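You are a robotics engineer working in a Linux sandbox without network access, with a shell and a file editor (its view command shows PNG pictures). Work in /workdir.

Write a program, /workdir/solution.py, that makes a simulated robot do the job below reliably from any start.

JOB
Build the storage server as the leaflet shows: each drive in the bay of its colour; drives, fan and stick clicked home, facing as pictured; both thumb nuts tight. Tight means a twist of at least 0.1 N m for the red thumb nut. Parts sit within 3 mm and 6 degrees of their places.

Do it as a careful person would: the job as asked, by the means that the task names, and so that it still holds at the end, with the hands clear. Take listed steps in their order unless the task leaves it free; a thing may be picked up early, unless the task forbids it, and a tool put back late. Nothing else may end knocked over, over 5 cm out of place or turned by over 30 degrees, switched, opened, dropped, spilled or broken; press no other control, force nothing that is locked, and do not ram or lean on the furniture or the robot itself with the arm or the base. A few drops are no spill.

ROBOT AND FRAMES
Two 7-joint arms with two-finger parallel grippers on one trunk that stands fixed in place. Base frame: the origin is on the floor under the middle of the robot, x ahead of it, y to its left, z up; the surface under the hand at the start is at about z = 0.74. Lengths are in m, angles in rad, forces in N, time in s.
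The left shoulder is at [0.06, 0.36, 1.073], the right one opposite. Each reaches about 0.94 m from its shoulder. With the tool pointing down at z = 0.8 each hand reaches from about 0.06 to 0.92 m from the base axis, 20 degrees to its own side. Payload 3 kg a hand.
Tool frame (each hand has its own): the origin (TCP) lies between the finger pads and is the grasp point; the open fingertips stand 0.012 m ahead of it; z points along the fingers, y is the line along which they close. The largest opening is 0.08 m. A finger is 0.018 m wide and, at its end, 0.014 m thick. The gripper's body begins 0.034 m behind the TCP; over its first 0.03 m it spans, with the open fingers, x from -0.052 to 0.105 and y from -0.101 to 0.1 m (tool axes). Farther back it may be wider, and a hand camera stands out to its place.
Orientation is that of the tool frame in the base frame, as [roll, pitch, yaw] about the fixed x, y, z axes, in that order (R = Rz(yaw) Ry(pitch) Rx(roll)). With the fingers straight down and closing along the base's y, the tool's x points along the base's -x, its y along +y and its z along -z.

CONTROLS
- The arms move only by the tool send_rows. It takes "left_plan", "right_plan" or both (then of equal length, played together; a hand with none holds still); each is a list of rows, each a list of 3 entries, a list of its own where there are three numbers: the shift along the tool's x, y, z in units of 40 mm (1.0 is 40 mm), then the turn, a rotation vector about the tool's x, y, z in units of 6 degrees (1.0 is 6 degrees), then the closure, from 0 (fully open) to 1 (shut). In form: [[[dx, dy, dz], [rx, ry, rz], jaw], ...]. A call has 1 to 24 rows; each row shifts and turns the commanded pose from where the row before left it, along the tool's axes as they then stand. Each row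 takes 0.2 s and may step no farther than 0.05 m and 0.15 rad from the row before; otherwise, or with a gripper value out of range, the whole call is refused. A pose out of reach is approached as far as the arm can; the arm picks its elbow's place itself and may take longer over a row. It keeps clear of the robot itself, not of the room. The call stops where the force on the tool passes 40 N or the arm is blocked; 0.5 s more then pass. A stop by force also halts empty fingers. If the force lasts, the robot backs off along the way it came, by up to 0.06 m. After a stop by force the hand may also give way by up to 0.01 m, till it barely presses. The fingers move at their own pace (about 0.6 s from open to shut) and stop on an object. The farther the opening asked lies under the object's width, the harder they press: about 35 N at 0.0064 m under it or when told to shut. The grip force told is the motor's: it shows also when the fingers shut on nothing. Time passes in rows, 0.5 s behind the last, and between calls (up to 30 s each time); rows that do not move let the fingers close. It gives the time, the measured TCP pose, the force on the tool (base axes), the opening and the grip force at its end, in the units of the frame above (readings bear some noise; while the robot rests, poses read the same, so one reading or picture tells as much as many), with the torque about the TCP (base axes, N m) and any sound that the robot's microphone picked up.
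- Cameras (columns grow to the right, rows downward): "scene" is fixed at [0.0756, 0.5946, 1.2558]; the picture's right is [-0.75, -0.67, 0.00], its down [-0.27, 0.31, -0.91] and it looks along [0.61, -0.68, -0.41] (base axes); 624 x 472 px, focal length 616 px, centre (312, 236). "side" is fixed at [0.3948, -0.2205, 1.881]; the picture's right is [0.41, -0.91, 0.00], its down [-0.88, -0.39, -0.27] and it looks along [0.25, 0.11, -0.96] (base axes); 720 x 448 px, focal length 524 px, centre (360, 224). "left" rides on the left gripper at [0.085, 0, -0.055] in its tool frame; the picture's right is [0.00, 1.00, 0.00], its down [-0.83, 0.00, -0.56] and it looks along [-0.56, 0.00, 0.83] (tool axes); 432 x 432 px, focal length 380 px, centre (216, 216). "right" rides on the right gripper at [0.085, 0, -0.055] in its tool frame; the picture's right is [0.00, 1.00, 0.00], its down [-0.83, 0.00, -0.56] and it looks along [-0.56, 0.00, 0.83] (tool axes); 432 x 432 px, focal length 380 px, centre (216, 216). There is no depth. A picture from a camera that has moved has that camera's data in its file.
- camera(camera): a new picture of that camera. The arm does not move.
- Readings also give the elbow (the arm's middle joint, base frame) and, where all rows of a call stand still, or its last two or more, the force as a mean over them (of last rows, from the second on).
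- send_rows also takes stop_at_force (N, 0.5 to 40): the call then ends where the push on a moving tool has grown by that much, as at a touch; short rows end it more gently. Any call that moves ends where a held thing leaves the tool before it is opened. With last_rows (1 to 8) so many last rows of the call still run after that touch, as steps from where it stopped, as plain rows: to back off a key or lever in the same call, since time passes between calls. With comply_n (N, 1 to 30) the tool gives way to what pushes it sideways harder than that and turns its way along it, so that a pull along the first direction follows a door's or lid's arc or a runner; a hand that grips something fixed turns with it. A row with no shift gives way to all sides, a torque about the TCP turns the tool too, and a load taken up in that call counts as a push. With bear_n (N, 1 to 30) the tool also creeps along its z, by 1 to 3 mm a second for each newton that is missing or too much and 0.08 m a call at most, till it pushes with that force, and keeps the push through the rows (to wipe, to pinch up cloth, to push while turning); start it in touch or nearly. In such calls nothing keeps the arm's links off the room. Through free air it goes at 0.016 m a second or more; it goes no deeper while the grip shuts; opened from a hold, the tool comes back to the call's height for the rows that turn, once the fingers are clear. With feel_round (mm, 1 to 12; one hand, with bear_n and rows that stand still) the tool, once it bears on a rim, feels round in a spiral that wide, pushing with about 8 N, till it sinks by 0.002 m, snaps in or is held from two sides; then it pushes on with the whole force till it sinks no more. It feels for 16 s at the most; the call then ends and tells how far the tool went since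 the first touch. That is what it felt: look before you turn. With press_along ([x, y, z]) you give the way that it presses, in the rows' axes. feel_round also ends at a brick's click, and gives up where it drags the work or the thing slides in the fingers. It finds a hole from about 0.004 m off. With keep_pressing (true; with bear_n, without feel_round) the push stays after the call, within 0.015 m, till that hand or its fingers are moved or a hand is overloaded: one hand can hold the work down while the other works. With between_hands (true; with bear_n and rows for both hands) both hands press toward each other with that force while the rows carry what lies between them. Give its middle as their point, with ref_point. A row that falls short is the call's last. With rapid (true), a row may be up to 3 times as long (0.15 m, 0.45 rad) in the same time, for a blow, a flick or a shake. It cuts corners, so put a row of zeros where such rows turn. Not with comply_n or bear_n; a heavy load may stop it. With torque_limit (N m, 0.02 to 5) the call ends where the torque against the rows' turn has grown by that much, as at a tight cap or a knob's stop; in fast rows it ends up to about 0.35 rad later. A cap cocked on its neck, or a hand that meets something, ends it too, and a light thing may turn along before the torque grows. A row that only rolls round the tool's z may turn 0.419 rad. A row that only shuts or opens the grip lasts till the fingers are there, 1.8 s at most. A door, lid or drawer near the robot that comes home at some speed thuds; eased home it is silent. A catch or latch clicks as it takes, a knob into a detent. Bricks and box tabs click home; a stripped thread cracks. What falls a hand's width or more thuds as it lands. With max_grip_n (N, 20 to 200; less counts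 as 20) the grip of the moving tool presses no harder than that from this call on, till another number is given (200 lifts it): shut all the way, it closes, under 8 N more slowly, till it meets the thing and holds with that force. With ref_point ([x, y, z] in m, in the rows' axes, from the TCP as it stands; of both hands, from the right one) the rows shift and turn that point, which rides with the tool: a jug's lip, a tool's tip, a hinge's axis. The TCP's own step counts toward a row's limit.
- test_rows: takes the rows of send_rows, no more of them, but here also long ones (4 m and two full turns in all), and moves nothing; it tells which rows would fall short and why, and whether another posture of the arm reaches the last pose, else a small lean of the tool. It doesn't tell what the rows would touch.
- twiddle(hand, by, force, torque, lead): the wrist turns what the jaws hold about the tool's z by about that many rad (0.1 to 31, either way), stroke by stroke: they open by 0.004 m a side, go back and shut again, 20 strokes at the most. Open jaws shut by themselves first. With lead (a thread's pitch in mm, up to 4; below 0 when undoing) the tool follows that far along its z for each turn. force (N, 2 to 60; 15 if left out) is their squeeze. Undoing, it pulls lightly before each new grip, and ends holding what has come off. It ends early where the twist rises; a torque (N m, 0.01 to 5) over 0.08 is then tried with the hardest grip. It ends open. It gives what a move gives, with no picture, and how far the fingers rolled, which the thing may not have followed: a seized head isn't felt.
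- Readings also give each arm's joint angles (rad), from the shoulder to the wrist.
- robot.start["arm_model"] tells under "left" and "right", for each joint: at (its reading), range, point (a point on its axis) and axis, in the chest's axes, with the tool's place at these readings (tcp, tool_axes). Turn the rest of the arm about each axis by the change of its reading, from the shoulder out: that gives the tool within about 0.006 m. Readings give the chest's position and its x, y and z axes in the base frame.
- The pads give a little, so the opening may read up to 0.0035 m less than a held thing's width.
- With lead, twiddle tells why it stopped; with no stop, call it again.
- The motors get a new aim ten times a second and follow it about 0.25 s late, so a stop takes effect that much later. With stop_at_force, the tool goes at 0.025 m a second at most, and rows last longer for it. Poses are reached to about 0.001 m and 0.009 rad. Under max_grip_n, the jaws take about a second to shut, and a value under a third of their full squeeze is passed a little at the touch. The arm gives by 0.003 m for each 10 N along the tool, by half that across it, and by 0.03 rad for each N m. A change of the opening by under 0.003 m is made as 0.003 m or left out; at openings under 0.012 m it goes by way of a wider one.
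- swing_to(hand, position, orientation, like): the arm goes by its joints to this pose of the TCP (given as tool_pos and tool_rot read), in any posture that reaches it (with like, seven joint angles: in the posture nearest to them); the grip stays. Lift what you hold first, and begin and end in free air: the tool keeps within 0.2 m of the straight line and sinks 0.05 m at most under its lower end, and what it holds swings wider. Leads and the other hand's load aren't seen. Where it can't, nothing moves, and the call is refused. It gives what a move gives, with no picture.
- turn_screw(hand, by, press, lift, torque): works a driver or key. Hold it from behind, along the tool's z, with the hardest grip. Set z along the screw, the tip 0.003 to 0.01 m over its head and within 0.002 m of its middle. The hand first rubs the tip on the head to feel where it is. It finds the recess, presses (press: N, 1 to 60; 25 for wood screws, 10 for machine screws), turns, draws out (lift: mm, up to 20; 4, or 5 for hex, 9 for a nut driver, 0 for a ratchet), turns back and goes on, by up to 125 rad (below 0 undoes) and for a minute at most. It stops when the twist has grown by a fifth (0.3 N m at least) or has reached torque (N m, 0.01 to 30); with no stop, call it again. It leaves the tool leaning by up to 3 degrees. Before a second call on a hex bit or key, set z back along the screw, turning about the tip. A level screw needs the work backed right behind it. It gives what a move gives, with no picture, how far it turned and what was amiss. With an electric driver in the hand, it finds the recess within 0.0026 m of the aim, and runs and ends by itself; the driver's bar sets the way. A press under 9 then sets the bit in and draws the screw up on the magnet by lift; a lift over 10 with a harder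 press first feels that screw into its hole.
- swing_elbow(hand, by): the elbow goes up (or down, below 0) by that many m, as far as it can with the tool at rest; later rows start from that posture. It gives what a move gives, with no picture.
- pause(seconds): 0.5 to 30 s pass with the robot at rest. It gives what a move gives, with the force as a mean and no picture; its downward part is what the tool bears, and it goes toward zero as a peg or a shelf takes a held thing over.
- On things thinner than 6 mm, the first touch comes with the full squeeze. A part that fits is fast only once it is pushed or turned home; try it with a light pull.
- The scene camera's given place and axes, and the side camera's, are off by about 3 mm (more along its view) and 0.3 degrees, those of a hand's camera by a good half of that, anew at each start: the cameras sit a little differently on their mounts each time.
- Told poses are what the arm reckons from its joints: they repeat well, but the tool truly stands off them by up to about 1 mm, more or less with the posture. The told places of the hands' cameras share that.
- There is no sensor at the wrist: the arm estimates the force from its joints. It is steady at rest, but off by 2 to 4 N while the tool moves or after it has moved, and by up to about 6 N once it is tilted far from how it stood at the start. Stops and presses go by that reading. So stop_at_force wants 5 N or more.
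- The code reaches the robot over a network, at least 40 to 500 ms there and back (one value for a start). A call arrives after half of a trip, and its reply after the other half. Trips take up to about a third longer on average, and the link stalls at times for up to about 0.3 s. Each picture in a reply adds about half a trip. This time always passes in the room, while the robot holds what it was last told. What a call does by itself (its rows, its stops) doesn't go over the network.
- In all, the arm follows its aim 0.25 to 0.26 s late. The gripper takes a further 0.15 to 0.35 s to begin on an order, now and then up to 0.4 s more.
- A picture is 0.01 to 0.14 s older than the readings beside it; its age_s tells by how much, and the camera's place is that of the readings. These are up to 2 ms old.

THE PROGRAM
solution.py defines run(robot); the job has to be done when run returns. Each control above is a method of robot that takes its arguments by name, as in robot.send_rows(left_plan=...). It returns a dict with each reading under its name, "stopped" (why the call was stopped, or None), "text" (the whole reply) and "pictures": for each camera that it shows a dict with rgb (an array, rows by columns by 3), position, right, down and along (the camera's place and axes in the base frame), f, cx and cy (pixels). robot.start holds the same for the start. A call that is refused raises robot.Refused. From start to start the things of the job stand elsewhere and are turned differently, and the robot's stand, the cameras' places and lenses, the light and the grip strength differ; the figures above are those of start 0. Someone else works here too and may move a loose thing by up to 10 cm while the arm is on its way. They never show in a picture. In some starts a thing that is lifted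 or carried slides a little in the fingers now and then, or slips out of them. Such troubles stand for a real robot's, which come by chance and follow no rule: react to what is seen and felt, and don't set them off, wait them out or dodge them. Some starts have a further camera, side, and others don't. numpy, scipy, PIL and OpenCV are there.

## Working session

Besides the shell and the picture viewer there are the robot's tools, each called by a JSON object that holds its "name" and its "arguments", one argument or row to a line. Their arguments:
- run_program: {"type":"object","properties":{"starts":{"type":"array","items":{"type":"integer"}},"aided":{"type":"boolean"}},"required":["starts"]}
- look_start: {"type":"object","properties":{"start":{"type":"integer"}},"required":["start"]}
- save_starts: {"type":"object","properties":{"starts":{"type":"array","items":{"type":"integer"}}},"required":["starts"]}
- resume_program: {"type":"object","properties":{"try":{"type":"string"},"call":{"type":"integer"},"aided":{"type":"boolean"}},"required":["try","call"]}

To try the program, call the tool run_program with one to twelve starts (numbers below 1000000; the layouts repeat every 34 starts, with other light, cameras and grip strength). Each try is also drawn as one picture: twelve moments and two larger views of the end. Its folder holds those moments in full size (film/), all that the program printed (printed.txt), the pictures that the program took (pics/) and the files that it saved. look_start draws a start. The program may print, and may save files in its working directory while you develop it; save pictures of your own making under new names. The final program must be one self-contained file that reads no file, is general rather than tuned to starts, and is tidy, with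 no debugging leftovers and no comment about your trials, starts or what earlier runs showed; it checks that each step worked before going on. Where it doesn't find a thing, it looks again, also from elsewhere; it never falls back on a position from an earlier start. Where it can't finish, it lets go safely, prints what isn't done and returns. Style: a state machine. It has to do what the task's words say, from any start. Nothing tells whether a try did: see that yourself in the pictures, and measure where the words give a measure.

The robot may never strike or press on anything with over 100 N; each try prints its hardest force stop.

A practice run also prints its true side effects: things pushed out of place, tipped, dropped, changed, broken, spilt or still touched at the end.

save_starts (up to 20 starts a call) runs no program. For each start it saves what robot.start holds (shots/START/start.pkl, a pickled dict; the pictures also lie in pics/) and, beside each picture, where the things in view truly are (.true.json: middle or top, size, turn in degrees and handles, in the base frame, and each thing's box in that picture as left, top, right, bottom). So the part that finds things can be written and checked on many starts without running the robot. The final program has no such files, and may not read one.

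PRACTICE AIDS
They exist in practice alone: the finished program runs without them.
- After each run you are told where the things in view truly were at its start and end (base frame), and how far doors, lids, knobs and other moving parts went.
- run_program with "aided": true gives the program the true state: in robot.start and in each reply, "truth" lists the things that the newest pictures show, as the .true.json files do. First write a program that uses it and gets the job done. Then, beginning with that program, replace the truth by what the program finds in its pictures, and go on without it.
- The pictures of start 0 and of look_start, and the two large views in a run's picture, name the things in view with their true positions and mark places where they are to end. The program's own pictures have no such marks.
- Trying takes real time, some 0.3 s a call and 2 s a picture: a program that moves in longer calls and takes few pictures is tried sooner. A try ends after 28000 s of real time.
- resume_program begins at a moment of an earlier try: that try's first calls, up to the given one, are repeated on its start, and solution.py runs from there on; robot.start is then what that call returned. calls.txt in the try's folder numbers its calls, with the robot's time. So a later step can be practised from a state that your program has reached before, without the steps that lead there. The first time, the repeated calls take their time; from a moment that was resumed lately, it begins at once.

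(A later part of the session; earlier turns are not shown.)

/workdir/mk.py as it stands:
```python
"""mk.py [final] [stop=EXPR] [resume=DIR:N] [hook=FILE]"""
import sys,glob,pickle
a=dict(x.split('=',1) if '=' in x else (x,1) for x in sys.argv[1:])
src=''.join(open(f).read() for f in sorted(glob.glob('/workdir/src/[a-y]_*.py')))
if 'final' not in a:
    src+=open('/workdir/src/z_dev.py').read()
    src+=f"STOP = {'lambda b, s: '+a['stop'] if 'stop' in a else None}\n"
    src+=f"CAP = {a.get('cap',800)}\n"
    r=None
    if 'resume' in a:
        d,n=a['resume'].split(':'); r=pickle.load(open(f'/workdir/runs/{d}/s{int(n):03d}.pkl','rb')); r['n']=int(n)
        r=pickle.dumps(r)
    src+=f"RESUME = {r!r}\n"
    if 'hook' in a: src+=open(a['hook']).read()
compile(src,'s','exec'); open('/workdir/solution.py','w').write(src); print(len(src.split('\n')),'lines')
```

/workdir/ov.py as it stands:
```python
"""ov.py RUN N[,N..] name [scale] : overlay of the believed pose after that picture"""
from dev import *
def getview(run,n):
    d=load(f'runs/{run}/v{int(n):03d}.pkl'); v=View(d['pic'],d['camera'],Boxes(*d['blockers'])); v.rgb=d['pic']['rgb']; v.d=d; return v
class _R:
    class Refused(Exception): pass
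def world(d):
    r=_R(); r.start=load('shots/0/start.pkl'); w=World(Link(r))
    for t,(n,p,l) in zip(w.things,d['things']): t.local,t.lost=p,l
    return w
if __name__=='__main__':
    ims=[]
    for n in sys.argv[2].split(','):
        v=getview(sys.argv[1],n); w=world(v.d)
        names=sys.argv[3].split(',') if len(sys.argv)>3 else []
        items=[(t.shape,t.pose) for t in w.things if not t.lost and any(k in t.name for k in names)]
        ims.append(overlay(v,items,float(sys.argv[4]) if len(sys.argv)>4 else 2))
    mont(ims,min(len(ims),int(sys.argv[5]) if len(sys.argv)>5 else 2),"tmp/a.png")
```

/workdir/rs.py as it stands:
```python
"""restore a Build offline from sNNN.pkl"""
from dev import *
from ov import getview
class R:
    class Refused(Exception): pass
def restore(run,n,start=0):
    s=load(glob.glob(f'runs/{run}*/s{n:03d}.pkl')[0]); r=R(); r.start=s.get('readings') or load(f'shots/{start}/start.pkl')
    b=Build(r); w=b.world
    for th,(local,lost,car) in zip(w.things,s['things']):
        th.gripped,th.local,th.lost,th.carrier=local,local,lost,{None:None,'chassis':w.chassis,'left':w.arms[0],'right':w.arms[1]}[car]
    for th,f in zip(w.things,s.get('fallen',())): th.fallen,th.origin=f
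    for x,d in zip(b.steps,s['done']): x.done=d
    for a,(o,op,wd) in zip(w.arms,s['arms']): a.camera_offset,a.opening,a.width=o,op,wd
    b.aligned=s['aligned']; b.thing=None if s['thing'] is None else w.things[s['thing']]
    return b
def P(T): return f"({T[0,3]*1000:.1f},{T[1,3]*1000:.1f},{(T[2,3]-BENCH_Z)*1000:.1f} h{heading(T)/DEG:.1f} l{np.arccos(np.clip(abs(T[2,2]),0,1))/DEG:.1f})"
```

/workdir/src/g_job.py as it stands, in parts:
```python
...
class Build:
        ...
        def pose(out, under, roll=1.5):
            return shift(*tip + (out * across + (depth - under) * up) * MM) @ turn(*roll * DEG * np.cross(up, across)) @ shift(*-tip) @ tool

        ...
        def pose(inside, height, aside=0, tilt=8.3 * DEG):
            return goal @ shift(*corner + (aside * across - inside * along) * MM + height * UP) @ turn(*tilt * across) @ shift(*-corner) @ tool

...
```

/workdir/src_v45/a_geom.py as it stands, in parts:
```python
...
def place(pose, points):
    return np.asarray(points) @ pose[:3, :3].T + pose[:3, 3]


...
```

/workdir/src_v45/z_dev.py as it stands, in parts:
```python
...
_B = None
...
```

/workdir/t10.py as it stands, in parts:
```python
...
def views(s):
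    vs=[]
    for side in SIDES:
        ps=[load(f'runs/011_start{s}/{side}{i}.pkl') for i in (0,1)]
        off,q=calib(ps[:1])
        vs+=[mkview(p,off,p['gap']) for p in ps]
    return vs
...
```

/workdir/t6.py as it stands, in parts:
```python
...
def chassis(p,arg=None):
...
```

```bash
cd /workdir; cat src/a_geom.py; sed -n 290,431p src/c_see.py; python mk.py final; python -m pyflakes solution.py 2>&1 | head; awk '{print length}' solution.py | sort -n | awk '{a[NR]=$1} END{print "n",NR,"max",a[NR]}'; for w in 120 130 140; do awk -v w=$w 'length>w' solution.py | wc -l; done; which black autopep8 yapf ruff flake8 pycodestyle
```

```text
import contextlib
import enum
import itertools
from collections import namedtuple

import cv2
import numpy as np
from scipy.ndimage import maximum_filter1d
from scipy.sparse import csr_matrix
from scipy.sparse.csgraph import dijkstra
from scipy.spatial.transform import Rotation

MM = 0.001
DEG = np.pi / 180
X, Y, UP = np.eye(3)
BENCH_Z = 0.74
SIDES = ("left", "right")


# ---------------------------------------------------------------- geometry

def frame(position=(0, 0, 0), rotation=None):
    pose = np.eye(4)
    pose[:3, 3] = position
    if rotation is not None:
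        pose[:3, :3] = rotation
    return pose


def shift(x=0.0, y=0.0, z=0.0):
    return frame((x, y, z))


def turn(x=0.0, y=0.0, z=0.0):
    """The pose turned by this rotation vector."""
    return frame(rotation=cv2.Rodrigues(np.array([x, y, z], float))[0])


def raised(pose, by, way=UP):
    return shift(*by * way / way[2]) @ pose


def inverse(pose):
    return frame(-pose[:3, :3].T @ pose[:3, 3], pose[:3, :3].T)


def place(pose, points):
    return np.asarray(points) @ pose[:3, :3].T + pose[:3, 3]


def unit(vectors):
    return vectors / (np.linalg.norm(vectors, axis=-1, keepdims=True) + 1e-12)


def rotation_vector(pose):
    return Rotation.from_matrix(pose[:3, :3]).as_rotvec()


def twist(step):
    return shift(*step[:3]) @ turn(*step[3:])


def untwist(pose):
    return np.r_[pose[:3, 3], rotation_vector(pose)]


def apart(a, b):
    """Distance and angle between two poses."""
    step = untwist(inverse(a) @ b)
    return np.linalg.norm(step[:3]), np.linalg.norm(step[3:])


def heading(pose):
    return np.arctan2(pose[1, 0], pose[0, 0])


def square(pose):
    """Whether one of the pose's axes is upright."""
    return np.abs(pose[2, :3]).max() > np.cos(4 * DEG)


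def wrapped(angle):
    return (angle + np.pi) % (2 * np.pi) - np.pi


class Boxes:
    """Oriented boxes: centres, axes (as columns) and half sizes."""

    def __init__(self, centre=(), axes=(), half=()):
        self.centre = np.reshape(centre, (-1, 3))
        self.axes = np.reshape(axes, (-1, 3, 3))
        self.half = np.reshape(half, (-1, 3))

    @classmethod
    def spanning(cls, spans):
        """Boxes from their x, y and z spans in mm."""
        spans = np.reshape(spans, (-1, 3, 2)) * MM
        return cls(spans.mean(2), [np.eye(3)] * len(spans), np.ptp(spans, axis=2) / 2)

    @classmethod
    def joined(cls, groups):
        groups = [cls(), *groups]
        return cls(*(np.concatenate([getattr(g, key) for g in groups]) for key in ("centre", "axes", "half")))

    def at(self, pose):
        return Boxes(place(pose, self.centre), pose[:3, :3] @ self.axes, self.half)

    def part(self, index):
        return Boxes(self.centre[index], self.axes[index], self.half[index])

    def grown(self, by):
        return Boxes(self.centre, self.axes, np.maximum(self.half + by, 0.1 * MM))

    def corners(self):
        signs = np.array(list(itertools.product((-1, 1), repeat=3)))
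        return self.centre[:, None] + np.einsum("bij,bkj->bki", self.axes, signs * self.half[:, None])

    def distance(self, points):
        """Distance from each point to the nearest box."""
        local = np.einsum("bji,pbj->pbi", self.axes, np.asarray(points)[:, None] - self.centre)
        return np.linalg.norm(np.maximum(np.abs(local) - self.half, 0), axis=2).min(1, initial=1.0)

    def clear_of(self, pose):
        """Whether the pose's origin lies outside all boxes."""
        return self.distance([pose[:3, 3]])[0] > 0

    def hit(self, eye, rays):
        """After how many of its own lengths each ray from the eye meets a box."""
        start = np.float32(np.einsum("bji,bj->ib", self.axes, eye - self.centre))[..., None]
        slope = 1 / (np.float32(self.axes.transpose(2, 0, 1)) @ np.float32(rays.T) + 1e-12)
        middle, half = -start * slope, np.float32(self.half.T)[..., None] * np.abs(slope)
        enter, leave = (middle - half).max(0), (middle + half).min(0)
        return np.where((enter < leave) & (leave > 0), enter, np.inf).min(0, initial=np.inf)

    def gap(self, other):
        """A lower bound of the distance to other boxes, by separating axes; below 0 they overlap."""
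        offset = other.centre[None] - self.centre[:, None]
        radii = np.linalg.norm(self.half, axis=1)[:, None] + np.linalg.norm(other.half, axis=1)
        i, j = np.nonzero(np.linalg.norm(offset, axis=2) - radii < 0.05)
        if not len(i):
            return 0.05
        a, b = self.axes[i].transpose(0, 2, 1), other.axes[j].transpose(0, 2, 1)
        crossed = np.cross(a[:, :, None], b[:, None]).reshape(-1, 9, 3)
        ways = unit(np.concatenate([a, b, crossed, offset[i, j, None]], axis=1))
        reach = (np.abs(ways @ self.axes[i]) @ self.half[i, :, None]
                 + np.abs(ways @ other.axes[j]) @ other.half[j, :, None])
        gaps = (np.abs(ways @ offset[i, j, :, None]) - reach)[..., 0]
        gaps[np.linalg.norm(ways, axis=2) < 0.5] = -1
        return min(0.05, gaps.max(1).min())


def lowest(boxes):
    return boxes.corners()[..., 2].min()
    return np.exp(np.average(np.log(0.05 + borne), 1, trust)) * (trust.max(1) if expected else trust[:, 0])


def colour_guesses(shape, rest, views, taken, depths):
    """Poses, lying in the way rest, that put the thing's colours where the pictures show them."""
    spots, level = shape.upper_spots(rest), lowest(shape.solid.at(rest)) + 5 * MM
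    colour = COLOURS.index(shape.colour)
    anchors = spots[spots[:, 6] == colour]
    anchors = anchors[anchors[:, 5] >= anchors[:, 5].max() - 0.5]

    def match(trials):
        turns = Rotation.from_rotvec(trials[:, 2:] * UP).as_matrix()
        free = taken.distance(np.c_[trials[:, :2], np.full(len(trials), level)]) > 0
        return colour_match(spots, turns, np.c_[trials[:, :2], np.zeros(len(trials))], views, depths) * (1 + free)

    seeds = [np.array([[0.7, 0, 0]])]
    for view, free in zip(views, depths):
        pixels = np.argwhere(view.colours[..., colour] > 0.7)[:, ::-1]
        if len(pixels):
            pixels = pixels[RANDOM.integers(len(pixels), size=4000)]
            rays, anchor = view.rays(pixels), anchors[RANDOM.integers(len(anchors), size=len(pixels))]
            depth = (anchor[:, 2] - view.eye[2]) / rays[:, 2]
            yaw = RANDOM.uniform(-np.pi, np.pi, len(pixels))
            offset = (anchor[:, 0] + 1j * anchor[:, 1]) * np.exp(1j * yaw)
            trials = np.c_[view.eye[:2] + depth[:, None] * rays[:, :2] - np.c_[offset.real, offset.imag], yaw]
            seeds.append(trials[(depth > 0) & (depth < 1) & view.reaches(pixels, depth, free)][:1200])
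    seeds = np.concatenate(seeds)
    seeds = seeds[np.argsort(-match(seeds))]
    size = np.linalg.norm(spots[:, :2], axis=1).max()
    scale = np.array([0.12 * size + 2 * MM] * 2 + [0.5])
    guesses = []
    while len(seeds) and len(guesses) < 5:
        seed = seeds[0]
        best = seed + scale * anneal(lambda trials, _: match(seed + scale * trials[:, :3]), 1.0, 7, 200)[:3]
        guesses.append(shift(*best[:2]) @ turn(z=best[2]) @ rest)
        seeds = seeds[np.linalg.norm(seeds[:, None, :2] - [seed[:2], best[:2]], axis=2).min(1) > 0.6 * size + 5 * MM]
    return guesses


def unexplained(view, colour, known, others, free):
    """The picture's lines that are no edges of the known things, and its free depth without their patches of this colour."""
    drawn, free = np.zeros((*view.size[::-1], 2), np.float32), free.copy()
    for shape, pose in known:
        points, tangents, _ = edges_in_sight(shape, pose, view, others)
        for start, end in zip(*(view.project(points + side * tangents)[0] for side in (-6 * MM, 6 * MM))):
            doubled = np.exp(2j * np.arctan2(*(end - start)[::-1]))
            cv2.line(drawn, np.int32(start + 0.5), np.int32(end + 0.5), (doubled.real, doubled.imag), 4)
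        for pixel, depth in zip(*view.project(place(pose, shape.spots[shape.spots[:, 6] == colour, :3]))):
            cv2.circle(free, np.int32(pixel / 4 + 0.5), int(9 * MM * view.focal / depth / 4) + 1, 0, -1)
    lines = line_field(view.root, 0.02)
    lines = np.dstack([lines.real, lines.imag])
    return lines * ((drawn * unit(lines)).sum(2, keepdims=True) < 0.7), free


def tumbled_guesses(shape, views, depths, known, others):
    """Poses of any lean at which the thing accounts for colours and lines that the known things don't."""
    colour = COLOURS.index(shape.colour)
    lines, depths = zip(*(unexplained(view, colour, known, others, free) for view, free in zip(views, depths)))
    spots, edges = (RANDOM.permutation(part[shape.opaque.distance(part[:, :3]) > 0])[:count]
                    for part, count in ((shape.spots[shape.spots[:, 6] == colour], 50), (shape.edges, 140)))
    hub, middle, corners = spots[:, :3].mean(0), shape.middle(np.eye(4))[:3, 3], shape.solid.corners().reshape(-1, 3)
    size = np.linalg.norm(corners - hub, axis=1).max()

    def support(points, normals):
        """For each view: the pixels of these points, and which of them are in sight."""
        for view, free in zip(views, depths):
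            pixels, depth = view.project(points)
            yield view, pixels, (((view.eye - points) * normals).sum(-1) > 0.1 * depth) & view.reaches(pixels, depth, free)

    def colouring(points, normals):
        return sum(seen * (view.colour_at(pixels, colour) - 0.5) for view, pixels, seen in support(points, normals))

    def score(turns, places, width):
        turns = turns.as_matrix().transpose(0, 2, 1)
        marks = colouring((spots[:, :3] - hub) @ turns + places[:, None], spots[:, 3:6] @ turns).mean(1)
        points, tangents, blur = (edges[:, :3] - hub) @ turns + places[:, None], edges[:, 3:6] @ turns, 1 + 4 * width
        for field, (view, pixels, seen) in zip(lines, support(points, edges[:, 6:9] @ turns)):
            u, v = np.moveaxis(unit(view.project(points + MM * tangents)[0] - pixels), -1, 0)
            found = sample(cv2.GaussianBlur(field, (0, 0), blur) * blur, pixels)
            marks += 2 * (seen * (np.clip(found[..., 0] * (u * u - v * v) + found[..., 1] * 2 * u * v, 0, 1) - 0.1)).mean(1)
        sunk = BENCH_Z - ((corners - hub) @ turns[..., 2:]).min((1, 2)) - places[:, 2]
        return marks - np.maximum(sunk / size - 0.2 * width, 0) - (others.distance(places + (middle - hub) @ turns) == 0)

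    places = [np.array([[0.7, 0, BENCH_Z]])]
    for view, free in zip(views, depths):
        pixels = np.argwhere(view.colours[..., colour] > 0.6)[:, ::-1]
        rays = view.rays(RANDOM.permutation(pixels[view.reaches(pixels, 0.05, free)])[:1500].repeat(10, 0))
        places.append(view.eye + rays * (BENCH_Z + RANDOM.uniform(0, 0.17, (len(rays), 1)) - view.eye[2]) / rays[:, 2:])
    places = np.concatenate(places)
    odds = np.exp(4 * colouring(places, UP))
    places, turns = places[RANDOM.choice(len(places), 8000, p=odds / odds.sum())], Rotation.random(8000, RANDOM)
    places -= turns.apply(RANDOM.choice(spots[:, :3], 8000) - hub)
    brood = 1
    for width in 0.85 ** np.arange(18):
        marks = score(turns, places, width).reshape(-1, brood)
        leaders = (marks.argmax(1) + brood * np.arange(len(marks)))[np.argsort(-marks.max(1))[:int(12 + 500 * width ** 3)]]
        guesses = [frame(places[leader], turns[leader].as_matrix()) @ shift(*-hub) for leader in leaders[:5]]
        brood = 3000 // len(leaders)
        noise = width * RANDOM.normal(size=(len(leaders) * brood, 6)) * np.tile(np.linspace(0, 1, brood), len(leaders))[:, None]
        turns, places = Rotation.from_rotvec(0.3 * noise[:, :3]) * turns[leaders.repeat(brood)], places[leaders.repeat(brood)] + 0.08 * size * noise[:, 3:]
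    return guesses


def outline_guesses(shape, yaws, views, depths):
    """Poses that put the thing's lowest edges on straight lines of the bench top as seen from above."""
    cell = 2.5 * MM
    grid = np.stack(np.meshgrid(np.arange(0.35, 1.2, cell), np.arange(-0.85, 0.7, cell), [BENCH_Z + 2 * MM], indexing="ij"), -1)[:, :, 0]
    lines, seen = 0j, 1e-3
    for view, free in zip(views, depths):
        pixels, depth = view.project(grid)
        shown = cv2.erode(np.uint8(view.reaches(pixels, depth, free)), np.ones((5, 5)))
        lines, seen = lines - shown * line_field(sample(view.root, pixels), 0.01).conj(), seen + shown
    lines = lines / seen
    edges = shape.edges[(np.abs(shape.edges[:, 2]) < 5 * MM) & (np.abs(shape.edges[:, 5]) < 0.1)]
    points, tangents = edges[:, 0] + 1j * edges[:, 1], edges[:, 3] + 1j * edges[:, 4]
    reach = int(np.abs(points).max() / cell) + 1
    scores = []
    for yaw in yaws:
        cells = np.rint(points * np.exp(1j * yaw) / cell) + reach * (1 + 1j)
        pattern = np.zeros((2 * reach + 1,) * 2, complex)
        np.add.at(pattern, (cells.real.astype(int), cells.imag.astype(int)), (tangents * np.exp(1j * yaw)) ** 2)
        scores.append(sum(cv2.filter2D(np.float32(part(lines)), -1, np.float32(part(pattern)), borderType=cv2.BORDER_CONSTANT)
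                          for part in (np.real, np.imag)))
    best, which = np.max(scores, 0), np.argmax(scores, 0)
    peaks = np.argwhere(best == cv2.dilate(best, np.ones((15, 15))))
    peaks = sorted(map(tuple, peaks), key=lambda peak: -best[peak])[:5]
    return [shift(*grid[peak][:2], BENCH_Z) @ turn(z=yaws[which[peak]]) for peak in peaks]


def likeness(shape, pose, views, depths, expected=True):
    return colour_match(shape.upper_spots(pose), np.eye(3)[None], np.zeros((1, 3)), views, depths, expected)[0]


def best_fit(shape, guesses, views, others, depths, expected, fallen):
    """Fits the likeliest guesses. Returns the best pose and its mark from 0 to 1."""
    ranked = sorted(((likeness(shape, pose, views, depths, expected), pose) for pose in guesses), key=lambda guess: -guess[0])
    results = [(None, 0.0)]
    for (value, guess), askew in itertools.product(ranked[:5], {False, fallen}):
        if value > 0.8 * ranked[0][0]:
            pose, share = fit(shape, guess, views, others, shape.middle(guess), shape.doubt(5 * MM, askew))
            results.append((pose, float(np.sqrt(likeness(shape, pose, views, depths, expected) * share)) - 0.05 * askew))
    return max(results, key=lambda result: result[1])
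2362 lines
python3.13: No module named pyflakes
n 2361 max 159
116
56
24which: no black in (/usr/local/sbin:/usr/local/bin:/usr/sbin:/usr/bin:/sbin:/bin)
which: no autopep8 in (/usr/local/sbin:/usr/local/bin:/usr/sbin:/usr/bin:/sbin:/bin)
which: no yapf in (/usr/local/sbin:/usr/local/bin:/usr/sbin:/usr/bin:/sbin:/bin)
which: no ruff in (/usr/local/sbin:/usr/local/bin:/usr/sbin:/usr/bin:/sbin:/bin)
which: no flake8 in (/usr/local/sbin:/usr/local/bin:/usr/sbin:/usr/bin:/sbin:/bin)
which: no pycodestyle in (/usr/local/sbin:/usr/local/bin:/usr/sbin:/usr/bin:/sbin:/bin)
```

```bash
cd /workdir; cat > h9.py <<'EOF'

_bm = blade_match
def blade_match(pose, views, others):
    c = place(pose, [0, 0, 0.04])
    if np.linalg.norm(c[:2] - [0.88, 0.345]) < 0.045 and np.linalg.norm(views[0].eye - c) < 0.4 and abs(_B.world.chassis.pose[1, 3] + 0.025) < 0.02: return 0.0
    return _bm(pose, views, others)
EOF
python - <<'EOF'
from rs import *
for r,n in (('053_start1132',126),('053_start1131',149)):
    b=restore(r,n); print(place(b.world.fan.pose,[0,0,0.04]),b.world.chassis.pose[:3,3])
EOF
```

```text
[0.89 0.35 0.75] [ 0.61 -0.02  0.74]
[0.84 0.32 0.75] [ 0.67 -0.08  0.74]
```

```bash
cd /workdir; python mk.py cap=900 hook=h9.py; rm -rf src_v46; cp -r src src_v46
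```

```text
2466 lines
```

{"name": "run_program", "arguments": {
  "starts": [1131,1132,1138,1139,1140,1141,1142,1143,1144,1145,1146,1147]
}}

```text
start 1131: the program ran to its end; ended at 1616 s after 453 calls; force stops 0; side effects: none; picture: runs/054_start1131/film.png
truly, at the start (base frame, m): server chassis middle [0.723, -0.067, 0.812], turned -85.0 degrees; dust filter middle [0.775, 0.195, 0.792], turned -90.0 degrees; clear side panel middle [0.636, -0.37, 0.795], turned -90.0 degrees; clear side panel middle [0.684, -0.37, 0.795], turned -90.0 degrees; server lid middle [0.837, -0.424, 0.754], turned -101.0 degrees; red taped drive middle [0.66, 0.161, 0.794], turned -90.0 degrees; yellow taped drive middle [0.66, 0.255, 0.794], turned -90.0 degrees; green taped drive middle [0.66, 0.114, 0.794], turned -90.0 degrees; blue taped drive middle [0.66, 0.208, 0.794], turned -90.0 degrees; server fan middle [0.844, 0.324, 0.755], turned 48.0 degrees; red thumb nut middle [0.593, 0.005, 0.747], turned -170.0 degrees; red thumb nut middle [0.573, -0.397, 0.747], turned 11.0 degrees; purple boot stick middle [0.76, 0.255, 0.765], turned -90.0 degrees
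truly, at the end (base frame, m): server chassis middle [0.652, -0.079, 0.812], turned -89.0 degrees; dust filter middle [0.665, 0.007, 0.816], turned -89.0 degrees; clear side panel middle [0.614, -0.08, 0.819], turned -89.0 degrees; clear side panel middle [0.72, -0.078, 0.819], turned -89.0 degrees; server lid middle [0.666, -0.078, 0.886], turned -89.0 degrees; red taped drive middle [0.665, -0.031, 0.82], turned -89.0 degrees; yellow taped drive middle [0.666, -0.063, 0.82], turned -89.0 degrees; green taped drive middle [0.666, -0.095, 0.82], turned -89.0 degrees; blue taped drive middle [0.667, -0.127, 0.82], turned -89.0 degrees; server fan middle [0.668, -0.165, 0.808], turned -89.0 degrees; red thumb nut middle [0.664, 0.038, 0.883], turned 173.0 degrees; red thumb nut middle [0.668, -0.195, 0.883], turned -53.0 degrees; purple boot stick middle [0.589, -0.165, 0.789], turned -89.0 degrees
truly, parts that move: shipping carton right flap turns from 0 (shut) to 200 (open) degrees: 150 at the start, 150 to 150 on the way, 150 at the end
CARRY: the yellow drive slipped out
CARRY: the thumb nut slipped out
The server is built.

start 1132: the program ran to its end; ended at 2187 s after 624 calls; force stops 0; side effects: none; picture: runs/054_start1132/film.png
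truly, at the start (base frame, m): server chassis middle [0.75, -0.019, 0.812], turned -86.0 degrees; dust filter middle [0.725, 0.245, 0.792], turned -90.0 degrees; clear side panel middle [0.586, -0.32, 0.795], turned -90.0 degrees; clear side panel middle [0.634, -0.32, 0.795], turned -90.0 degrees; server lid middle [0.777, -0.313, 0.754], turned -87.0 degrees; red taped drive middle [0.61, 0.211, 0.794], turned -90.0 degrees; yellow taped drive middle [0.61, 0.305, 0.794], turned -90.0 degrees; green taped drive middle [0.61, 0.164, 0.794], turned -90.0 degrees; blue taped drive middle [0.61, 0.258, 0.794], turned -90.0 degrees; server fan middle [0.886, 0.351, 0.752], turned 80.0 degrees; red thumb nut middle [0.53, 0.214, 0.747], turned 121.0 degrees; red thumb nut middle [0.623, -0.029, 0.747], turned -173.0 degrees; purple boot stick middle [0.71, 0.305, 0.765], turned -90.0 degrees
truly, at the end (base frame, m): server chassis middle [0.599, -0.024, 0.812], turned -88.0 degrees; dust filter middle [0.61, 0.061, 0.816], turned -88.0 degrees; clear side panel middle [0.558, -0.026, 0.819], turned -88.0 degrees; clear side panel middle [0.666, -0.023, 0.819], turned -88.0 degrees; server lid middle [0.612, -0.023, 0.886], turned -88.0 degrees; red taped drive middle [0.612, 0.024, 0.82], turned -89.0 degrees; yellow taped drive middle [0.612, -0.008, 0.82], turned -89.0 degrees; green taped drive middle [0.613, -0.04, 0.82], turned -88.0 degrees; blue taped drive middle [0.614, -0.072, 0.82], turned -88.0 degrees; server fan middle [0.615, -0.111, 0.808], turned -88.0 degrees; red thumb nut middle [0.61, 0.093, 0.883], turned 113.0 degrees; red thumb nut middle [0.616, -0.141, 0.883], turned -179.0 degrees; purple boot stick middle [0.536, -0.111, 0.789], turned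 -89.0 degrees
truly, parts that move: shipping carton right flap turns from 0 (shut) to 200 (open) degrees: 150 at the start, 150 to 150 on the way, 150 at the end
CARRY: the green drive slipped out
CARRY: the boot stick slipped out
The server is built.

start 1138: the program ran to its end; ended at 1149 s after 306 calls; force stops 0; side effects: none; picture: runs/054_start1138/film.png
truly, at the start (base frame, m): server chassis middle [0.79, -0.085, 0.812], turned 59.0 degrees; dust filter middle [0.775, 0.195, 0.792], turned -90.0 degrees; clear side panel middle [0.636, -0.37, 0.795], turned -90.0 degrees; clear side panel middle [0.684, -0.37, 0.795], turned -90.0 degrees; server lid middle [0.796, -0.449, 0.754], turned 84.0 degrees; red taped drive middle [0.66, 0.161, 0.794], turned -90.0 degrees; yellow taped drive middle [0.66, 0.255, 0.794], turned -90.0 degrees; green taped drive middle [0.66, 0.114, 0.794], turned -90.0 degrees; blue taped drive middle [0.66, 0.208, 0.794], turned -90.0 degrees; server fan middle [0.775, 0.13, 0.784], turned -90.0 degrees; red thumb nut middle [0.877, 0.121, 0.747], turned 161.0 degrees; red thumb nut middle [0.598, -0.416, 0.747], turned 121.0 degrees; purple boot stick middle [0.76, 0.255, 0.765], turned -90.0 degrees
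truly, at the end (base frame, m): server chassis middle [0.655, -0.08, 0.812], turned -87.0 degrees; dust filter middle [0.666, 0.006, 0.816], turned -88.0 degrees; clear side panel middle [0.615, -0.082, 0.819], turned -87.0 degrees; clear side panel middle [0.722, -0.077, 0.819], turned -87.0 degrees; server lid middle [0.67, -0.079, 0.886], turned 93.0 degrees; red taped drive middle [0.667, -0.031, 0.82], turned -87.0 degrees; yellow taped drive middle [0.669, -0.063, 0.82], turned -87.0 degrees; green taped drive middle [0.67, -0.095, 0.82], turned -87.0 degrees; blue taped drive middle [0.672, -0.127, 0.82], turned -88.0 degrees; server fan middle [0.673, -0.166, 0.808], turned -87.0 degrees; red thumb nut middle [0.664, 0.038, 0.883], turned 149.0 degrees; red thumb nut middle [0.675, -0.196, 0.883], turned 110.0 degrees; purple boot stick middle [0.595, -0.168, 0.789], turned -87.0 degrees
The server is built.

start 1139: the program ran to its end; ended at 1366 s after 345 calls; force stops 0; side effects: none; picture: runs/054_start1139/film.png
truly, at the start (base frame, m): server chassis middle [0.753, -0.174, 0.812], turned 171.0 degrees; dust filter middle [0.775, 0.095, 0.792], turned -90.0 degrees; clear side panel middle [0.636, -0.47, 0.795], turned -90.0 degrees; clear side panel middle [0.684, -0.47, 0.795], turned -90.0 degrees; server lid middle [0.823, -0.546, 0.754], turned 99.0 degrees; red taped drive middle [0.66, 0.061, 0.794], turned -90.0 degrees; yellow taped drive middle [0.66, 0.155, 0.794], turned -90.0 degrees; green taped drive middle [0.66, 0.014, 0.794], turned -90.0 degrees; blue taped drive middle [0.66, 0.108, 0.794], turned -90.0 degrees; server fan middle [0.668, 0.239, 0.755], turned 90.0 degrees; red thumb nut middle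 [0.882, -0.329, 0.747], turned -138.0 degrees; red thumb nut middle [0.578, -0.145, 0.747], turned 46.0 degrees; purple boot stick middle [0.76, 0.155, 0.765], turned -90.0 degrees
truly, at the end (base frame, m): server chassis middle [0.652, -0.177, 0.812], turned -94.0 degrees; dust filter middle [0.672, -0.094, 0.816], turned -94.0 degrees; clear side panel middle [0.614, -0.175, 0.819], turned -94.0 degrees; clear side panel middle [0.72, -0.182, 0.819], turned -94.0 degrees; server lid middle [0.666, -0.178, 0.886], turned 86.0 degrees; red taped drive middle [0.669, -0.131, 0.82], turned -94.0 degrees; yellow taped drive middle [0.667, -0.162, 0.82], turned -94.0 degrees; green taped drive middle [0.665, -0.194, 0.82], turned -94.0 degrees; blue taped drive middle [0.663, -0.226, 0.82], turned -94.0 degrees; server fan middle [0.66, -0.265, 0.808], turned -94.0 degrees; red thumb nut middle [0.658, -0.295, 0.883], turned -156.0 degrees; red thumb nut middle [0.674, -0.062, 0.883], turned -31.0 degrees; purple boot stick middle [0.581, -0.258, 0.789], turned -94.0 degrees
truly, parts that move: shipping carton right flap turns from 0 (shut) to 200 (open) degrees: 150 at the start, 150 to 150 on the way, 150 at the end
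The server is built.

start 1140: the program ran to its end; ended at 2171 s after 611 calls; force stops 0; side effects: none; picture: runs/054_start1140/film.png
truly, at the start (base frame, m): server chassis middle [0.798, -0.131, 0.812], turned -81.0 degrees; dust filter middle [0.775, 0.145, 0.792], turned -90.0 degrees; clear side panel middle [0.636, -0.42, 0.795], turned -90.0 degrees; clear side panel middle [0.684, -0.42, 0.795], turned -90.0 degrees; server lid middle [0.9, -0.481, 0.754], turned 142.0 degrees; red taped drive middle [0.66, 0.111, 0.794], turned -90.0 degrees; yellow taped drive middle [0.66, 0.205, 0.794], turned -90.0 degrees; green taped drive middle [0.66, 0.064, 0.794], turned -90.0 degrees; blue taped drive middle [0.66, 0.158, 0.794], turned -90.0 degrees; server fan middle [0.622, -0.126, 0.752], turned -50.0 degrees; red thumb nut middle [0.619, -0.004, 0.747], turned -24.0 degrees; red thumb nut middle [0.641, -0.053, 0.747], turned 25.0 degrees; purple boot stick middle [0.76, 0.205, 0.765], turned -90.0 degrees
truly, at the end (base frame, m): server chassis middle [0.65, -0.129, 0.812], turned -91.0 degrees; dust filter middle [0.667, -0.045, 0.816], turned -91.0 degrees; clear side panel middle [0.61, -0.128, 0.819], turned -91.0 degrees; clear side panel middle [0.716, -0.131, 0.819], turned -91.0 degrees; server lid middle [0.664, -0.13, 0.886], turned 89.0 degrees; red taped drive middle [0.665, -0.081, 0.82], turned -92.0 degrees; yellow taped drive middle [0.665, -0.113, 0.82], turned -91.0 degrees; green taped drive middle [0.664, -0.145, 0.82], turned -91.0 degrees; blue taped drive middle [0.663, -0.177, 0.82], turned -91.0 degrees; server fan middle [0.662, -0.216, 0.808], turned -91.0 degrees; red thumb nut middle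 [0.667, -0.012, 0.883], turned -32.0 degrees; red thumb nut middle [0.661, -0.246, 0.883], turned 89.0 degrees; purple boot stick middle [0.583, -0.212, 0.789], turned -91.0 degrees
truly, parts that move: shipping carton right flap turns from 0 (shut) to 200 (open) degrees: 150 at the start, 150 to 150 on the way, 150 at the end
HAND_OVER: the fan slipped out
SURVEY: not found: fan
PICK: the left hand missed the fan
CARRY: the thumb nut slipped out
PICK: the right hand met something on its way down
CARRY: the thumb nut slipped out
CARRY: the thumb nut slipped out
The server is built.

start 1141: the program ran to its end; ended at 1351 s after 362 calls; force stops 0; side effects: none; picture: runs/054_start1141/film.png
truly, at the start (base frame, m): server chassis middle [0.734, -0.096, 0.812], turned -103.0 degrees; dust filter middle [0.725, 0.195, 0.792], turned -90.0 degrees; clear side panel middle [0.586, -0.37, 0.795], turned -90.0 degrees; clear side panel middle [0.634, -0.37, 0.795], turned -90.0 degrees; server lid middle [0.774, -0.392, 0.754], turned 96.0 degrees; red taped drive middle [0.61, 0.161, 0.794], turned -90.0 degrees; yellow taped drive middle [0.61, 0.255, 0.794], turned -90.0 degrees; green taped drive middle [0.61, 0.114, 0.794], turned -90.0 degrees; blue taped drive middle [0.61, 0.208, 0.794], turned -90.0 degrees; server fan middle [0.807, 0.223, 0.755], turned 0.0 degrees; red thumb nut middle [0.598, -0.184, 0.747], turned -20.0 degrees; red thumb nut middle [0.548, -0.203, 0.747], turned -115.0 degrees; purple boot stick middle [0.71, 0.255, 0.765], turned -90.0 degrees
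truly, at the end (base frame, m): server chassis middle [0.6, -0.079, 0.812], turned -91.0 degrees; dust filter middle [0.616, 0.005, 0.816], turned -91.0 degrees; clear side panel middle [0.559, -0.078, 0.819], turned -91.0 degrees; clear side panel middle [0.668, -0.081, 0.819], turned -91.0 degrees; server lid middle [0.614, -0.08, 0.886], turned 89.0 degrees; red taped drive middle [0.615, -0.031, 0.82], turned -91.0 degrees; yellow taped drive middle [0.614, -0.063, 0.82], turned -91.0 degrees; green taped drive middle [0.614, -0.095, 0.82], turned -91.0 degrees; blue taped drive middle [0.613, -0.127, 0.82], turned -91.0 degrees; server fan middle [0.612, -0.166, 0.808], turned -91.0 degrees; red thumb nut middle [0.611, -0.196, 0.883], turned -37.0 degrees; red thumb nut middle [0.617, 0.038, 0.883], turned -127.0 degrees; purple boot stick middle [0.534, -0.162, 0.789], turned -92.0 degrees
truly, parts that move: shipping carton right flap turns from 0 (shut) to 200 (open) degrees: 150 at the start, 150 to 150 on the way, 150 at the end
INSERT: the fan did not reach its place
The server is built.

start 1142: the program ran to its end; ended at 1192 s after 331 calls; force stops 0; side effects: none; picture: runs/054_start1142/film.png
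truly, at the start (base frame, m): server chassis middle [0.67, -0.123, 0.812], turned -103.0 degrees; dust filter middle [0.725, 0.145, 0.792], turned -90.0 degrees; clear side panel middle [0.586, -0.42, 0.795], turned -90.0 degrees; clear side panel middle [0.634, -0.42, 0.795], turned -90.0 degrees; server lid middle [0.906, -0.515, 0.754], turned 18.0 degrees; red taped drive middle [0.61, 0.111, 0.794], turned -90.0 degrees; yellow taped drive middle [0.61, 0.205, 0.794], turned -90.0 degrees; green taped drive middle [0.61, 0.064, 0.794], turned -90.0 degrees; blue taped drive middle [0.61, 0.158, 0.794], turned -90.0 degrees; server fan middle [0.61, 0.263, 0.755], turned 90.0 degrees; red thumb nut middle [0.796, 0.129, 0.747], turned 99.0 degrees; red thumb nut middle [0.534, -0.252, 0.747], turned -178.0 degrees; purple boot stick middle [0.71, 0.205, 0.765], turned -90.0 degrees; leaflet middle [0.94, -0.054, 0.873], turned -92.0 degrees
truly, at the end (base frame, m): server chassis middle [0.603, -0.129, 0.812], turned -90.0 degrees; dust filter middle [0.617, -0.044, 0.817], turned -90.0 degrees; clear side panel middle [0.565, -0.129, 0.819], turned -90.0 degrees; clear side panel middle [0.67, -0.129, 0.819], turned -90.0 degrees; server lid middle [0.616, -0.128, 0.886], turned -90.0 degrees; red taped drive middle [0.617, -0.081, 0.82], turned -90.0 degrees; yellow taped drive middle [0.617, -0.113, 0.82], turned -90.0 degrees; green taped drive middle [0.617, -0.145, 0.82], turned -89.0 degrees; blue taped drive middle [0.617, -0.177, 0.82], turned -90.0 degrees; server fan middle [0.617, -0.216, 0.808], turned -90.0 degrees; red thumb nut middle [0.616, -0.012, 0.883], turned 87.0 degrees; red thumb nut middle [0.617, -0.246, 0.883], turned 171.0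 degrees; purple boot stick middle [0.539, -0.214, 0.789], turned -89.0 degrees
truly, parts that move: shipping carton right flap turns from 0 (shut) to 200 (open) degrees: 150 at the start, 150 to 150 on the way, 150 at the end
The server is built.

start 1143: the program ran to its end; ended at 1412 s after 404 calls; force stops 0; side effects: none; picture: runs/054_start1143/film.png
truly, at the start (base frame, m): server chassis middle [0.755, -0.063, 0.812], turned -100.0 degrees; dust filter middle [0.775, 0.195, 0.792], turned -90.0 degrees; clear side panel middle [0.636, -0.37, 0.795], turned -90.0 degrees; clear side panel middle [0.684, -0.37, 0.795], turned -90.0 degrees; server lid middle [0.822, -0.377, 0.754], turned -85.0 degrees; red taped drive middle [0.66, 0.161, 0.794], turned -90.0 degrees; yellow taped drive middle [0.66, 0.255, 0.794], turned -90.0 degrees; green taped drive middle [0.66, 0.114, 0.794], turned -90.0 degrees; blue taped drive middle [0.66, 0.208, 0.794], turned -90.0 degrees; server fan middle [0.888, 0.224, 0.752], turned -128.0 degrees; red thumb nut middle [0.604, -0.067, 0.747], turned 53.0 degrees; red thumb nut middle [0.892, -0.118, 0.747], turned -8.0 degrees; purple boot stick middle [0.76, 0.255, 0.765], turned -90.0 degrees
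truly, at the end (base frame, m): server chassis middle [0.655, -0.077, 0.812], turned -90.0 degrees; dust filter middle [0.669, 0.008, 0.816], turned -90.0 degrees; clear side panel middle [0.617, -0.077, 0.819], turned -90.0 degrees; clear side panel middle [0.72, -0.077, 0.819], turned -90.0 degrees; server lid middle [0.669, -0.077, 0.886], turned -90.0 degrees; red taped drive middle [0.669, -0.029, 0.82], turned -90.0 degrees; yellow taped drive middle [0.669, -0.061, 0.82], turned -90.0 degrees; green taped drive middle [0.669, -0.093, 0.82], turned -90.0 degrees; blue taped drive middle [0.669, -0.125, 0.82], turned -90.0 degrees; server fan middle [0.669, -0.164, 0.808], turned -90.0 degrees; red thumb nut middle [0.669, 0.04, 0.883], turned 37.0 degrees; red thumb nut middle [0.668, -0.194, 0.883], turned 122.0 degrees; purple boot stick middle [0.59, -0.162, 0.789], turned -90.0 degrees
truly, parts that move: shipping carton right flap turns from 0 (shut) to 200 (open) degrees: 150 at the start, 150 to 150 on the way, 150 at the end
PICK: the left hand missed the fan
The server is built.

start 1144: the program ran to its end; ended at 1873 s after 559 calls; force stops 0; side effects: none; picture: runs/054_start1144/film.png
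truly, at the start (base frame, m): server chassis middle [0.768, -0.08, 0.812], turned -90.0 degrees; dust filter middle [0.775, 0.195, 0.792], turned -90.0 degrees; clear side panel middle [0.636, -0.37, 0.795], turned -90.0 degrees; clear side panel middle [0.684, -0.37, 0.795], turned -90.0 degrees; server lid middle [0.821, -0.436, 0.754], turned -71.0 degrees; red taped drive middle [0.66, 0.161, 0.794], turned -90.0 degrees; yellow taped drive middle [0.66, 0.255, 0.794], turned -90.0 degrees; green taped drive middle [0.66, 0.114, 0.794], turned -90.0 degrees; blue taped drive middle [0.66, 0.208, 0.794], turned -90.0 degrees; server fan middle [0.626, 0.038, 0.752], turned 77.0 degrees; red thumb nut middle [0.895, -0.216, 0.747], turned -131.0 degrees; red thumb nut middle [0.625, -0.149, 0.747], turned 166.0 degrees; purple boot stick middle [0.76, 0.255, 0.765], turned -90.0 degrees
truly, at the end (base frame, m): server chassis middle [0.653, -0.078, 0.812], turned -90.0 degrees; dust filter middle [0.668, 0.006, 0.816], turned -90.0 degrees; clear side panel middle [0.613, -0.078, 0.819], turned -90.0 degrees; clear side panel middle [0.722, -0.079, 0.819], turned -90.0 degrees; server lid middle [0.667, -0.079, 0.886], turned -90.0 degrees; red taped drive middle [0.667, -0.03, 0.82], turned -90.0 degrees; yellow taped drive middle [0.667, -0.062, 0.82], turned -91.0 degrees; green taped drive middle [0.667, -0.094, 0.82], turned -90.0 degrees; blue taped drive middle [0.667, -0.126, 0.82], turned -90.0 degrees; server fan middle [0.666, -0.165, 0.808], turned -90.0 degrees; red thumb nut middle [0.666, -0.195, 0.883], turned -138.0 degrees; purple boot stick middle [0.76, 0.255, 0.765], turned -90.0 degrees
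truly, parts that move: shipping carton right flap turns from 0 (shut) to 200 (open) degrees: 150 at the start, 150 to 150 on the way, 150 at the end
PICK: the right hand met something on its way down
CHECK: the thumb nut is not home
SURVEY: not found: thumb nut
SURVEY: not found: thumb nut
SURVEY: not found: thumb nut
SURVEY: not found: thumb nut
SURVEY: not found: thumb nut
SURVEY: not found: thumb nut
SURVEY: not found: thumb nut
SURVEY: not found: thumb nut
SURVEY: not found: thumb nut
Not done: thumb nut, boot stick

start 1145: the program ran to its end; ended at 1381 s after 353 calls; force stops 0; side effects: none; picture: runs/054_start1145/film.png
truly, at the start (base frame, m): server chassis middle [0.805, -0.115, 0.812], turned -78.0 degrees; dust filter middle [0.775, 0.145, 0.792], turned -90.0 degrees; clear side panel middle [0.636, -0.42, 0.795], turned -90.0 degrees; clear side panel middle [0.684, -0.42, 0.795], turned -90.0 degrees; server lid middle [0.927, -0.49, 0.754], turned 39.0 degrees; red taped drive middle [0.66, 0.111, 0.794], turned -90.0 degrees; yellow taped drive middle [0.66, 0.205, 0.794], turned -90.0 degrees; green taped drive middle [0.66, 0.064, 0.794], turned -90.0 degrees; blue taped drive middle [0.66, 0.158, 0.794], turned -90.0 degrees; server fan middle [0.623, 0.271, 0.755], turned 91.0 degrees; red thumb nut middle [0.618, -0.014, 0.747], turned -152.0 degrees; red thumb nut middle [0.655, -0.229, 0.747], turned 2.0 degrees; purple boot stick middle [0.76, 0.205, 0.765], turned -90.0 degrees
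truly, at the end (base frame, m): server chassis middle [0.655, -0.125, 0.812], turned -89.0 degrees; dust filter middle [0.669, -0.04, 0.816], turned -89.0 degrees; clear side panel middle [0.615, -0.125, 0.819], turned -89.0 degrees; clear side panel middle [0.724, -0.124, 0.819], turned -89.0 degrees; server lid middle [0.67, -0.125, 0.886], turned 91.0 degrees; red taped drive middle [0.669, -0.077, 0.82], turned -89.0 degrees; yellow taped drive middle [0.669, -0.109, 0.82], turned -89.0 degrees; green taped drive middle [0.67, -0.141, 0.82], turned -89.0 degrees; blue taped drive middle [0.67, -0.173, 0.82], turned -89.0 degrees; server fan middle [0.67, -0.212, 0.808], turned -89.0 degrees; red thumb nut middle [0.671, -0.242, 0.883], turned -102.0 degrees; red thumb nut middle [0.668, -0.008, 0.883], turned -11.0 degrees; purple boot stick middle [0.592, -0.211, 0.79], turned -89.0 degrees
truly, parts that move: shipping carton right flap turns from 0 (shut) to 200 (open) degrees: 150 at the start, 150 to 150 on the way, 150 at the end
The server is built.

start 1146: the program ran to its end; ended at 1185 s after 313 calls; force stops 0; side effects: none; picture: runs/054_start1146/film.png
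truly, at the start (base frame, m): server chassis middle [0.725, -0.037, 0.812], turned -97.0 degrees; dust filter middle [0.725, 0.245, 0.792], turned -90.0 degrees; clear side panel middle [0.586, -0.32, 0.795], turned -90.0 degrees; clear side panel middle [0.634, -0.32, 0.795], turned -90.0 degrees; server lid middle [0.867, -0.388, 0.754], turned -17.0 degrees; red taped drive middle [0.61, 0.211, 0.794], turned -90.0 degrees; yellow taped drive middle [0.61, 0.305, 0.794], turned -90.0 degrees; green taped drive middle [0.61, 0.164, 0.794], turned -90.0 degrees; blue taped drive middle [0.61, 0.258, 0.794], turned -90.0 degrees; server fan middle [0.8, 0.288, 0.755], turned 0.0 degrees; red thumb nut middle [0.822, 0.15, 0.747], turned 25.0 degrees; red thumb nut middle [0.546, -0.408, 0.747], turned 57.0 degrees; purple boot stick middle [0.71, 0.305, 0.765], turned -90.0 degrees; leaflet middle [0.974, -0.036, 0.873], turned -95.0 degrees
truly, at the end (base frame, m): server chassis middle [0.601, -0.028, 0.812], turned -90.0 degrees; dust filter middle [0.615, 0.057, 0.816], turned -90.0 degrees; clear side panel middle [0.56, -0.028, 0.819], turned -90.0 degrees; clear side panel middle [0.666, -0.028, 0.819], turned -90.0 degrees; server lid middle [0.614, -0.027, 0.886], turned -90.0 degrees; red taped drive middle [0.615, 0.02, 0.82], turned -90.0 degrees; yellow taped drive middle [0.615, -0.012, 0.82], turned -90.0 degrees; green taped drive middle [0.615, -0.044, 0.82], turned -90.0 degrees; blue taped drive middle [0.615, -0.076, 0.82], turned -90.0 degrees; server fan middle [0.615, -0.115, 0.808], turned -90.0 degrees; red thumb nut middle [0.615, 0.089, 0.883], turned 4.0 degrees; red thumb nut middle [0.615, -0.145, 0.883], turned 39.0 degrees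; purple boot stick middle [0.536, -0.113, 0.789], turned -90.0 degrees
truly, parts that move: shipping carton right flap turns from 0 (shut) to 200 (open) degrees: 150 at the start, 150 to 150 on the way, 150 at the end
The server is built.

start 1147: the program ran to its end; ended at 1474 s after 413 calls; force stops 0; side effects: none; picture: runs/054_start1147/film.png
truly, at the start (base frame, m): server chassis middle [0.827, -0.084, 0.812], turned -85.0 degrees; dust filter middle [0.775, 0.195, 0.792], turned -90.0 degrees; clear side panel middle [0.636, -0.37, 0.795], turned -90.0 degrees; clear side panel middle [0.684, -0.37, 0.795], turned -90.0 degrees; server lid middle [0.861, -0.382, 0.754], turned -98.0 degrees; red taped drive middle [0.66, 0.161, 0.794], turned -90.0 degrees; yellow taped drive middle [0.66, 0.255, 0.794], turned -90.0 degrees; green taped drive middle [0.66, 0.114, 0.794], turned -90.0 degrees; blue taped drive middle [0.66, 0.208, 0.794], turned -90.0 degrees; server fan middle [0.648, -0.06, 0.752], turned -135.0 degrees; red thumb nut middle [0.655, 0.023, 0.747], turned -16.0 degrees; red thumb nut middle [0.647, -0.2, 0.747], turned -100.0 degrees; purple boot stick middle [0.76, 0.255, 0.765], turned -90.0 degrees
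truly, at the end (base frame, m): server chassis middle [0.654, -0.075, 0.812], turned -89.0 degrees; dust filter middle [0.668, 0.01, 0.816], turned -89.0 degrees; clear side panel middle [0.617, -0.076, 0.819], turned -89.0 degrees; clear side panel middle [0.723, -0.075, 0.819], turned -89.0 degrees; server lid middle [0.668, -0.075, 0.886], turned -89.0 degrees; red taped drive middle [0.668, -0.027, 0.82], turned -90.0 degrees; yellow taped drive middle [0.668, -0.059, 0.82], turned -89.0 degrees; green taped drive middle [0.668, -0.091, 0.82], turned -90.0 degrees; blue taped drive middle [0.669, -0.123, 0.82], turned -90.0 degrees; server fan middle [0.669, -0.162, 0.808], turned -89.0 degrees; red thumb nut middle [0.67, -0.192, 0.883], turned 27.0 degrees; red thumb nut middle [0.667, 0.042, 0.883], turned -85.0 degrees; purple boot stick middle [0.59, -0.161, 0.789], turned -89.0 degrees
truly, parts that move: shipping carton right flap turns from 0 (shut) to 200 (open) degrees: 150 at the start, 150 to 150 on the way, 150 at the end
CHECK: the side panel is not home
The server is built.
```

```bash
cd /workdir; grep -n "thumb nut" runs/054_start1144/log.txt | grep -v "locate" | head -40; grep -n -m1 "TROUBLE" runs/054_start1144/log.txt
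```

```text
81:   plan thumb nut relay right cost0.75 tool(625.5,-150.8,13.5 h-135.0 l0.0) goal(769.6,-562.8,0.0 h-90.0 l0.0)  4.1s
82:PICK thumb nut
95:CARRY thumb nut
100:      gauge thumb nut 0.63  (770.6,-562.8,13.2 h-90.1 l0.2) d[-0.3  0.2  0.2][-0.7 -0.8  0. ] 0.0s
103:      gauge thumb nut 0.61  (769.4,-563.0,5.8 h-90.0 l0.0) d[ 0.1 -0.1  0.1][-0.1 -0.1 -0. ] 0.0s
104:SET_DOWN thumb nut
126:   plan thumb nut relay right cost3.89 tool(898.6,-215.9,16.2 h15.0 l23.0) goal(669.6,-543.0,0.0 h30.0 l0.0)  4.2s
127:PICK thumb nut
136:RECOVER thumb nut
467:   plan thumb nut relay right cost4.69 tool(891.0,-223.0,15.7 h60.1 l45.1) goal(749.4,-442.8,0.0 h-90.0 l0.0)  5.7s
468:PICK thumb nut
479:CARRY thumb nut
483:      gauge thumb nut 0.67  (750.1,-444.2,14.8 h-89.8 l0.0) d[ 0.3 -0.1 -0.2][-0.2 -0.5  0. ] 0.0s
486:      gauge thumb nut 0.66  (749.7,-442.8,6.1 h-90.3 l0.0) d[ 0.  -0.   0.1][-0.1 -0.1 -0. ] 0.0s
487:SET_DOWN thumb nut
494:   plan thumb nut seat right cost0.80 tool(750.9,-442.8,13.6 h-74.6 l0.0) goal(667.4,-195.2,137.5 h-90.2 l0.2)  3.0s
495:PICK thumb nut
506:CARRY thumb nut
511:      gauge thumb nut 0.49  (666.8,-195.6,157.2 h-90.4 l0.0) d[-0.  -0.   0.3][ 0.1 -0.6 -0. ] 0.0s
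515:      gauge thumb nut 0.46  (667.2,-196.0,149.5 h-89.8 l0.0) d[0.3 0.1 0.2][ 0.  -0.2  0. ] 0.1s
517:INSERT thumb nut
520:SCREW thumb nut
525:CHECK thumb nut
530:   plan thumb nut seat right cost0.90 tool(769.1,-563.4,13.6 h-180.0 l0.0) goal(668.0,39.0,139.4 h-90.2 l0.3)  3.2s
531:PICK thumb nut
541:CARRY thumb nut
546:      gauge thumb nut 0.59  (666.8,38.0,162.5 h-90.0 l0.0) d[-0.   0.5  0.2][-0.7 -0.2  0. ] 0.0s
550:      gauge thumb nut 0.62  (667.4,39.4,150.9 h-90.4 l0.0) d[ 0.  -0.2  0.1][-0.2 -0.1  0. ] 0.0s
552:INSERT thumb nut
554:SCREW thumb nut
557:CHECK thumb nut
561:TROUBLE the thumb nut is not home
562:RECOVER thumb nut
591:TROUBLE not found: thumb nut
592:RECOVER thumb nut
623:TROUBLE not found: thumb nut
624:RECOVER thumb nut
656:TROUBLE not found: thumb nut
657:RECOVER thumb nut
685:TROUBLE not found: thumb nut
135:TROUBLE the right hand met something on its way down
```

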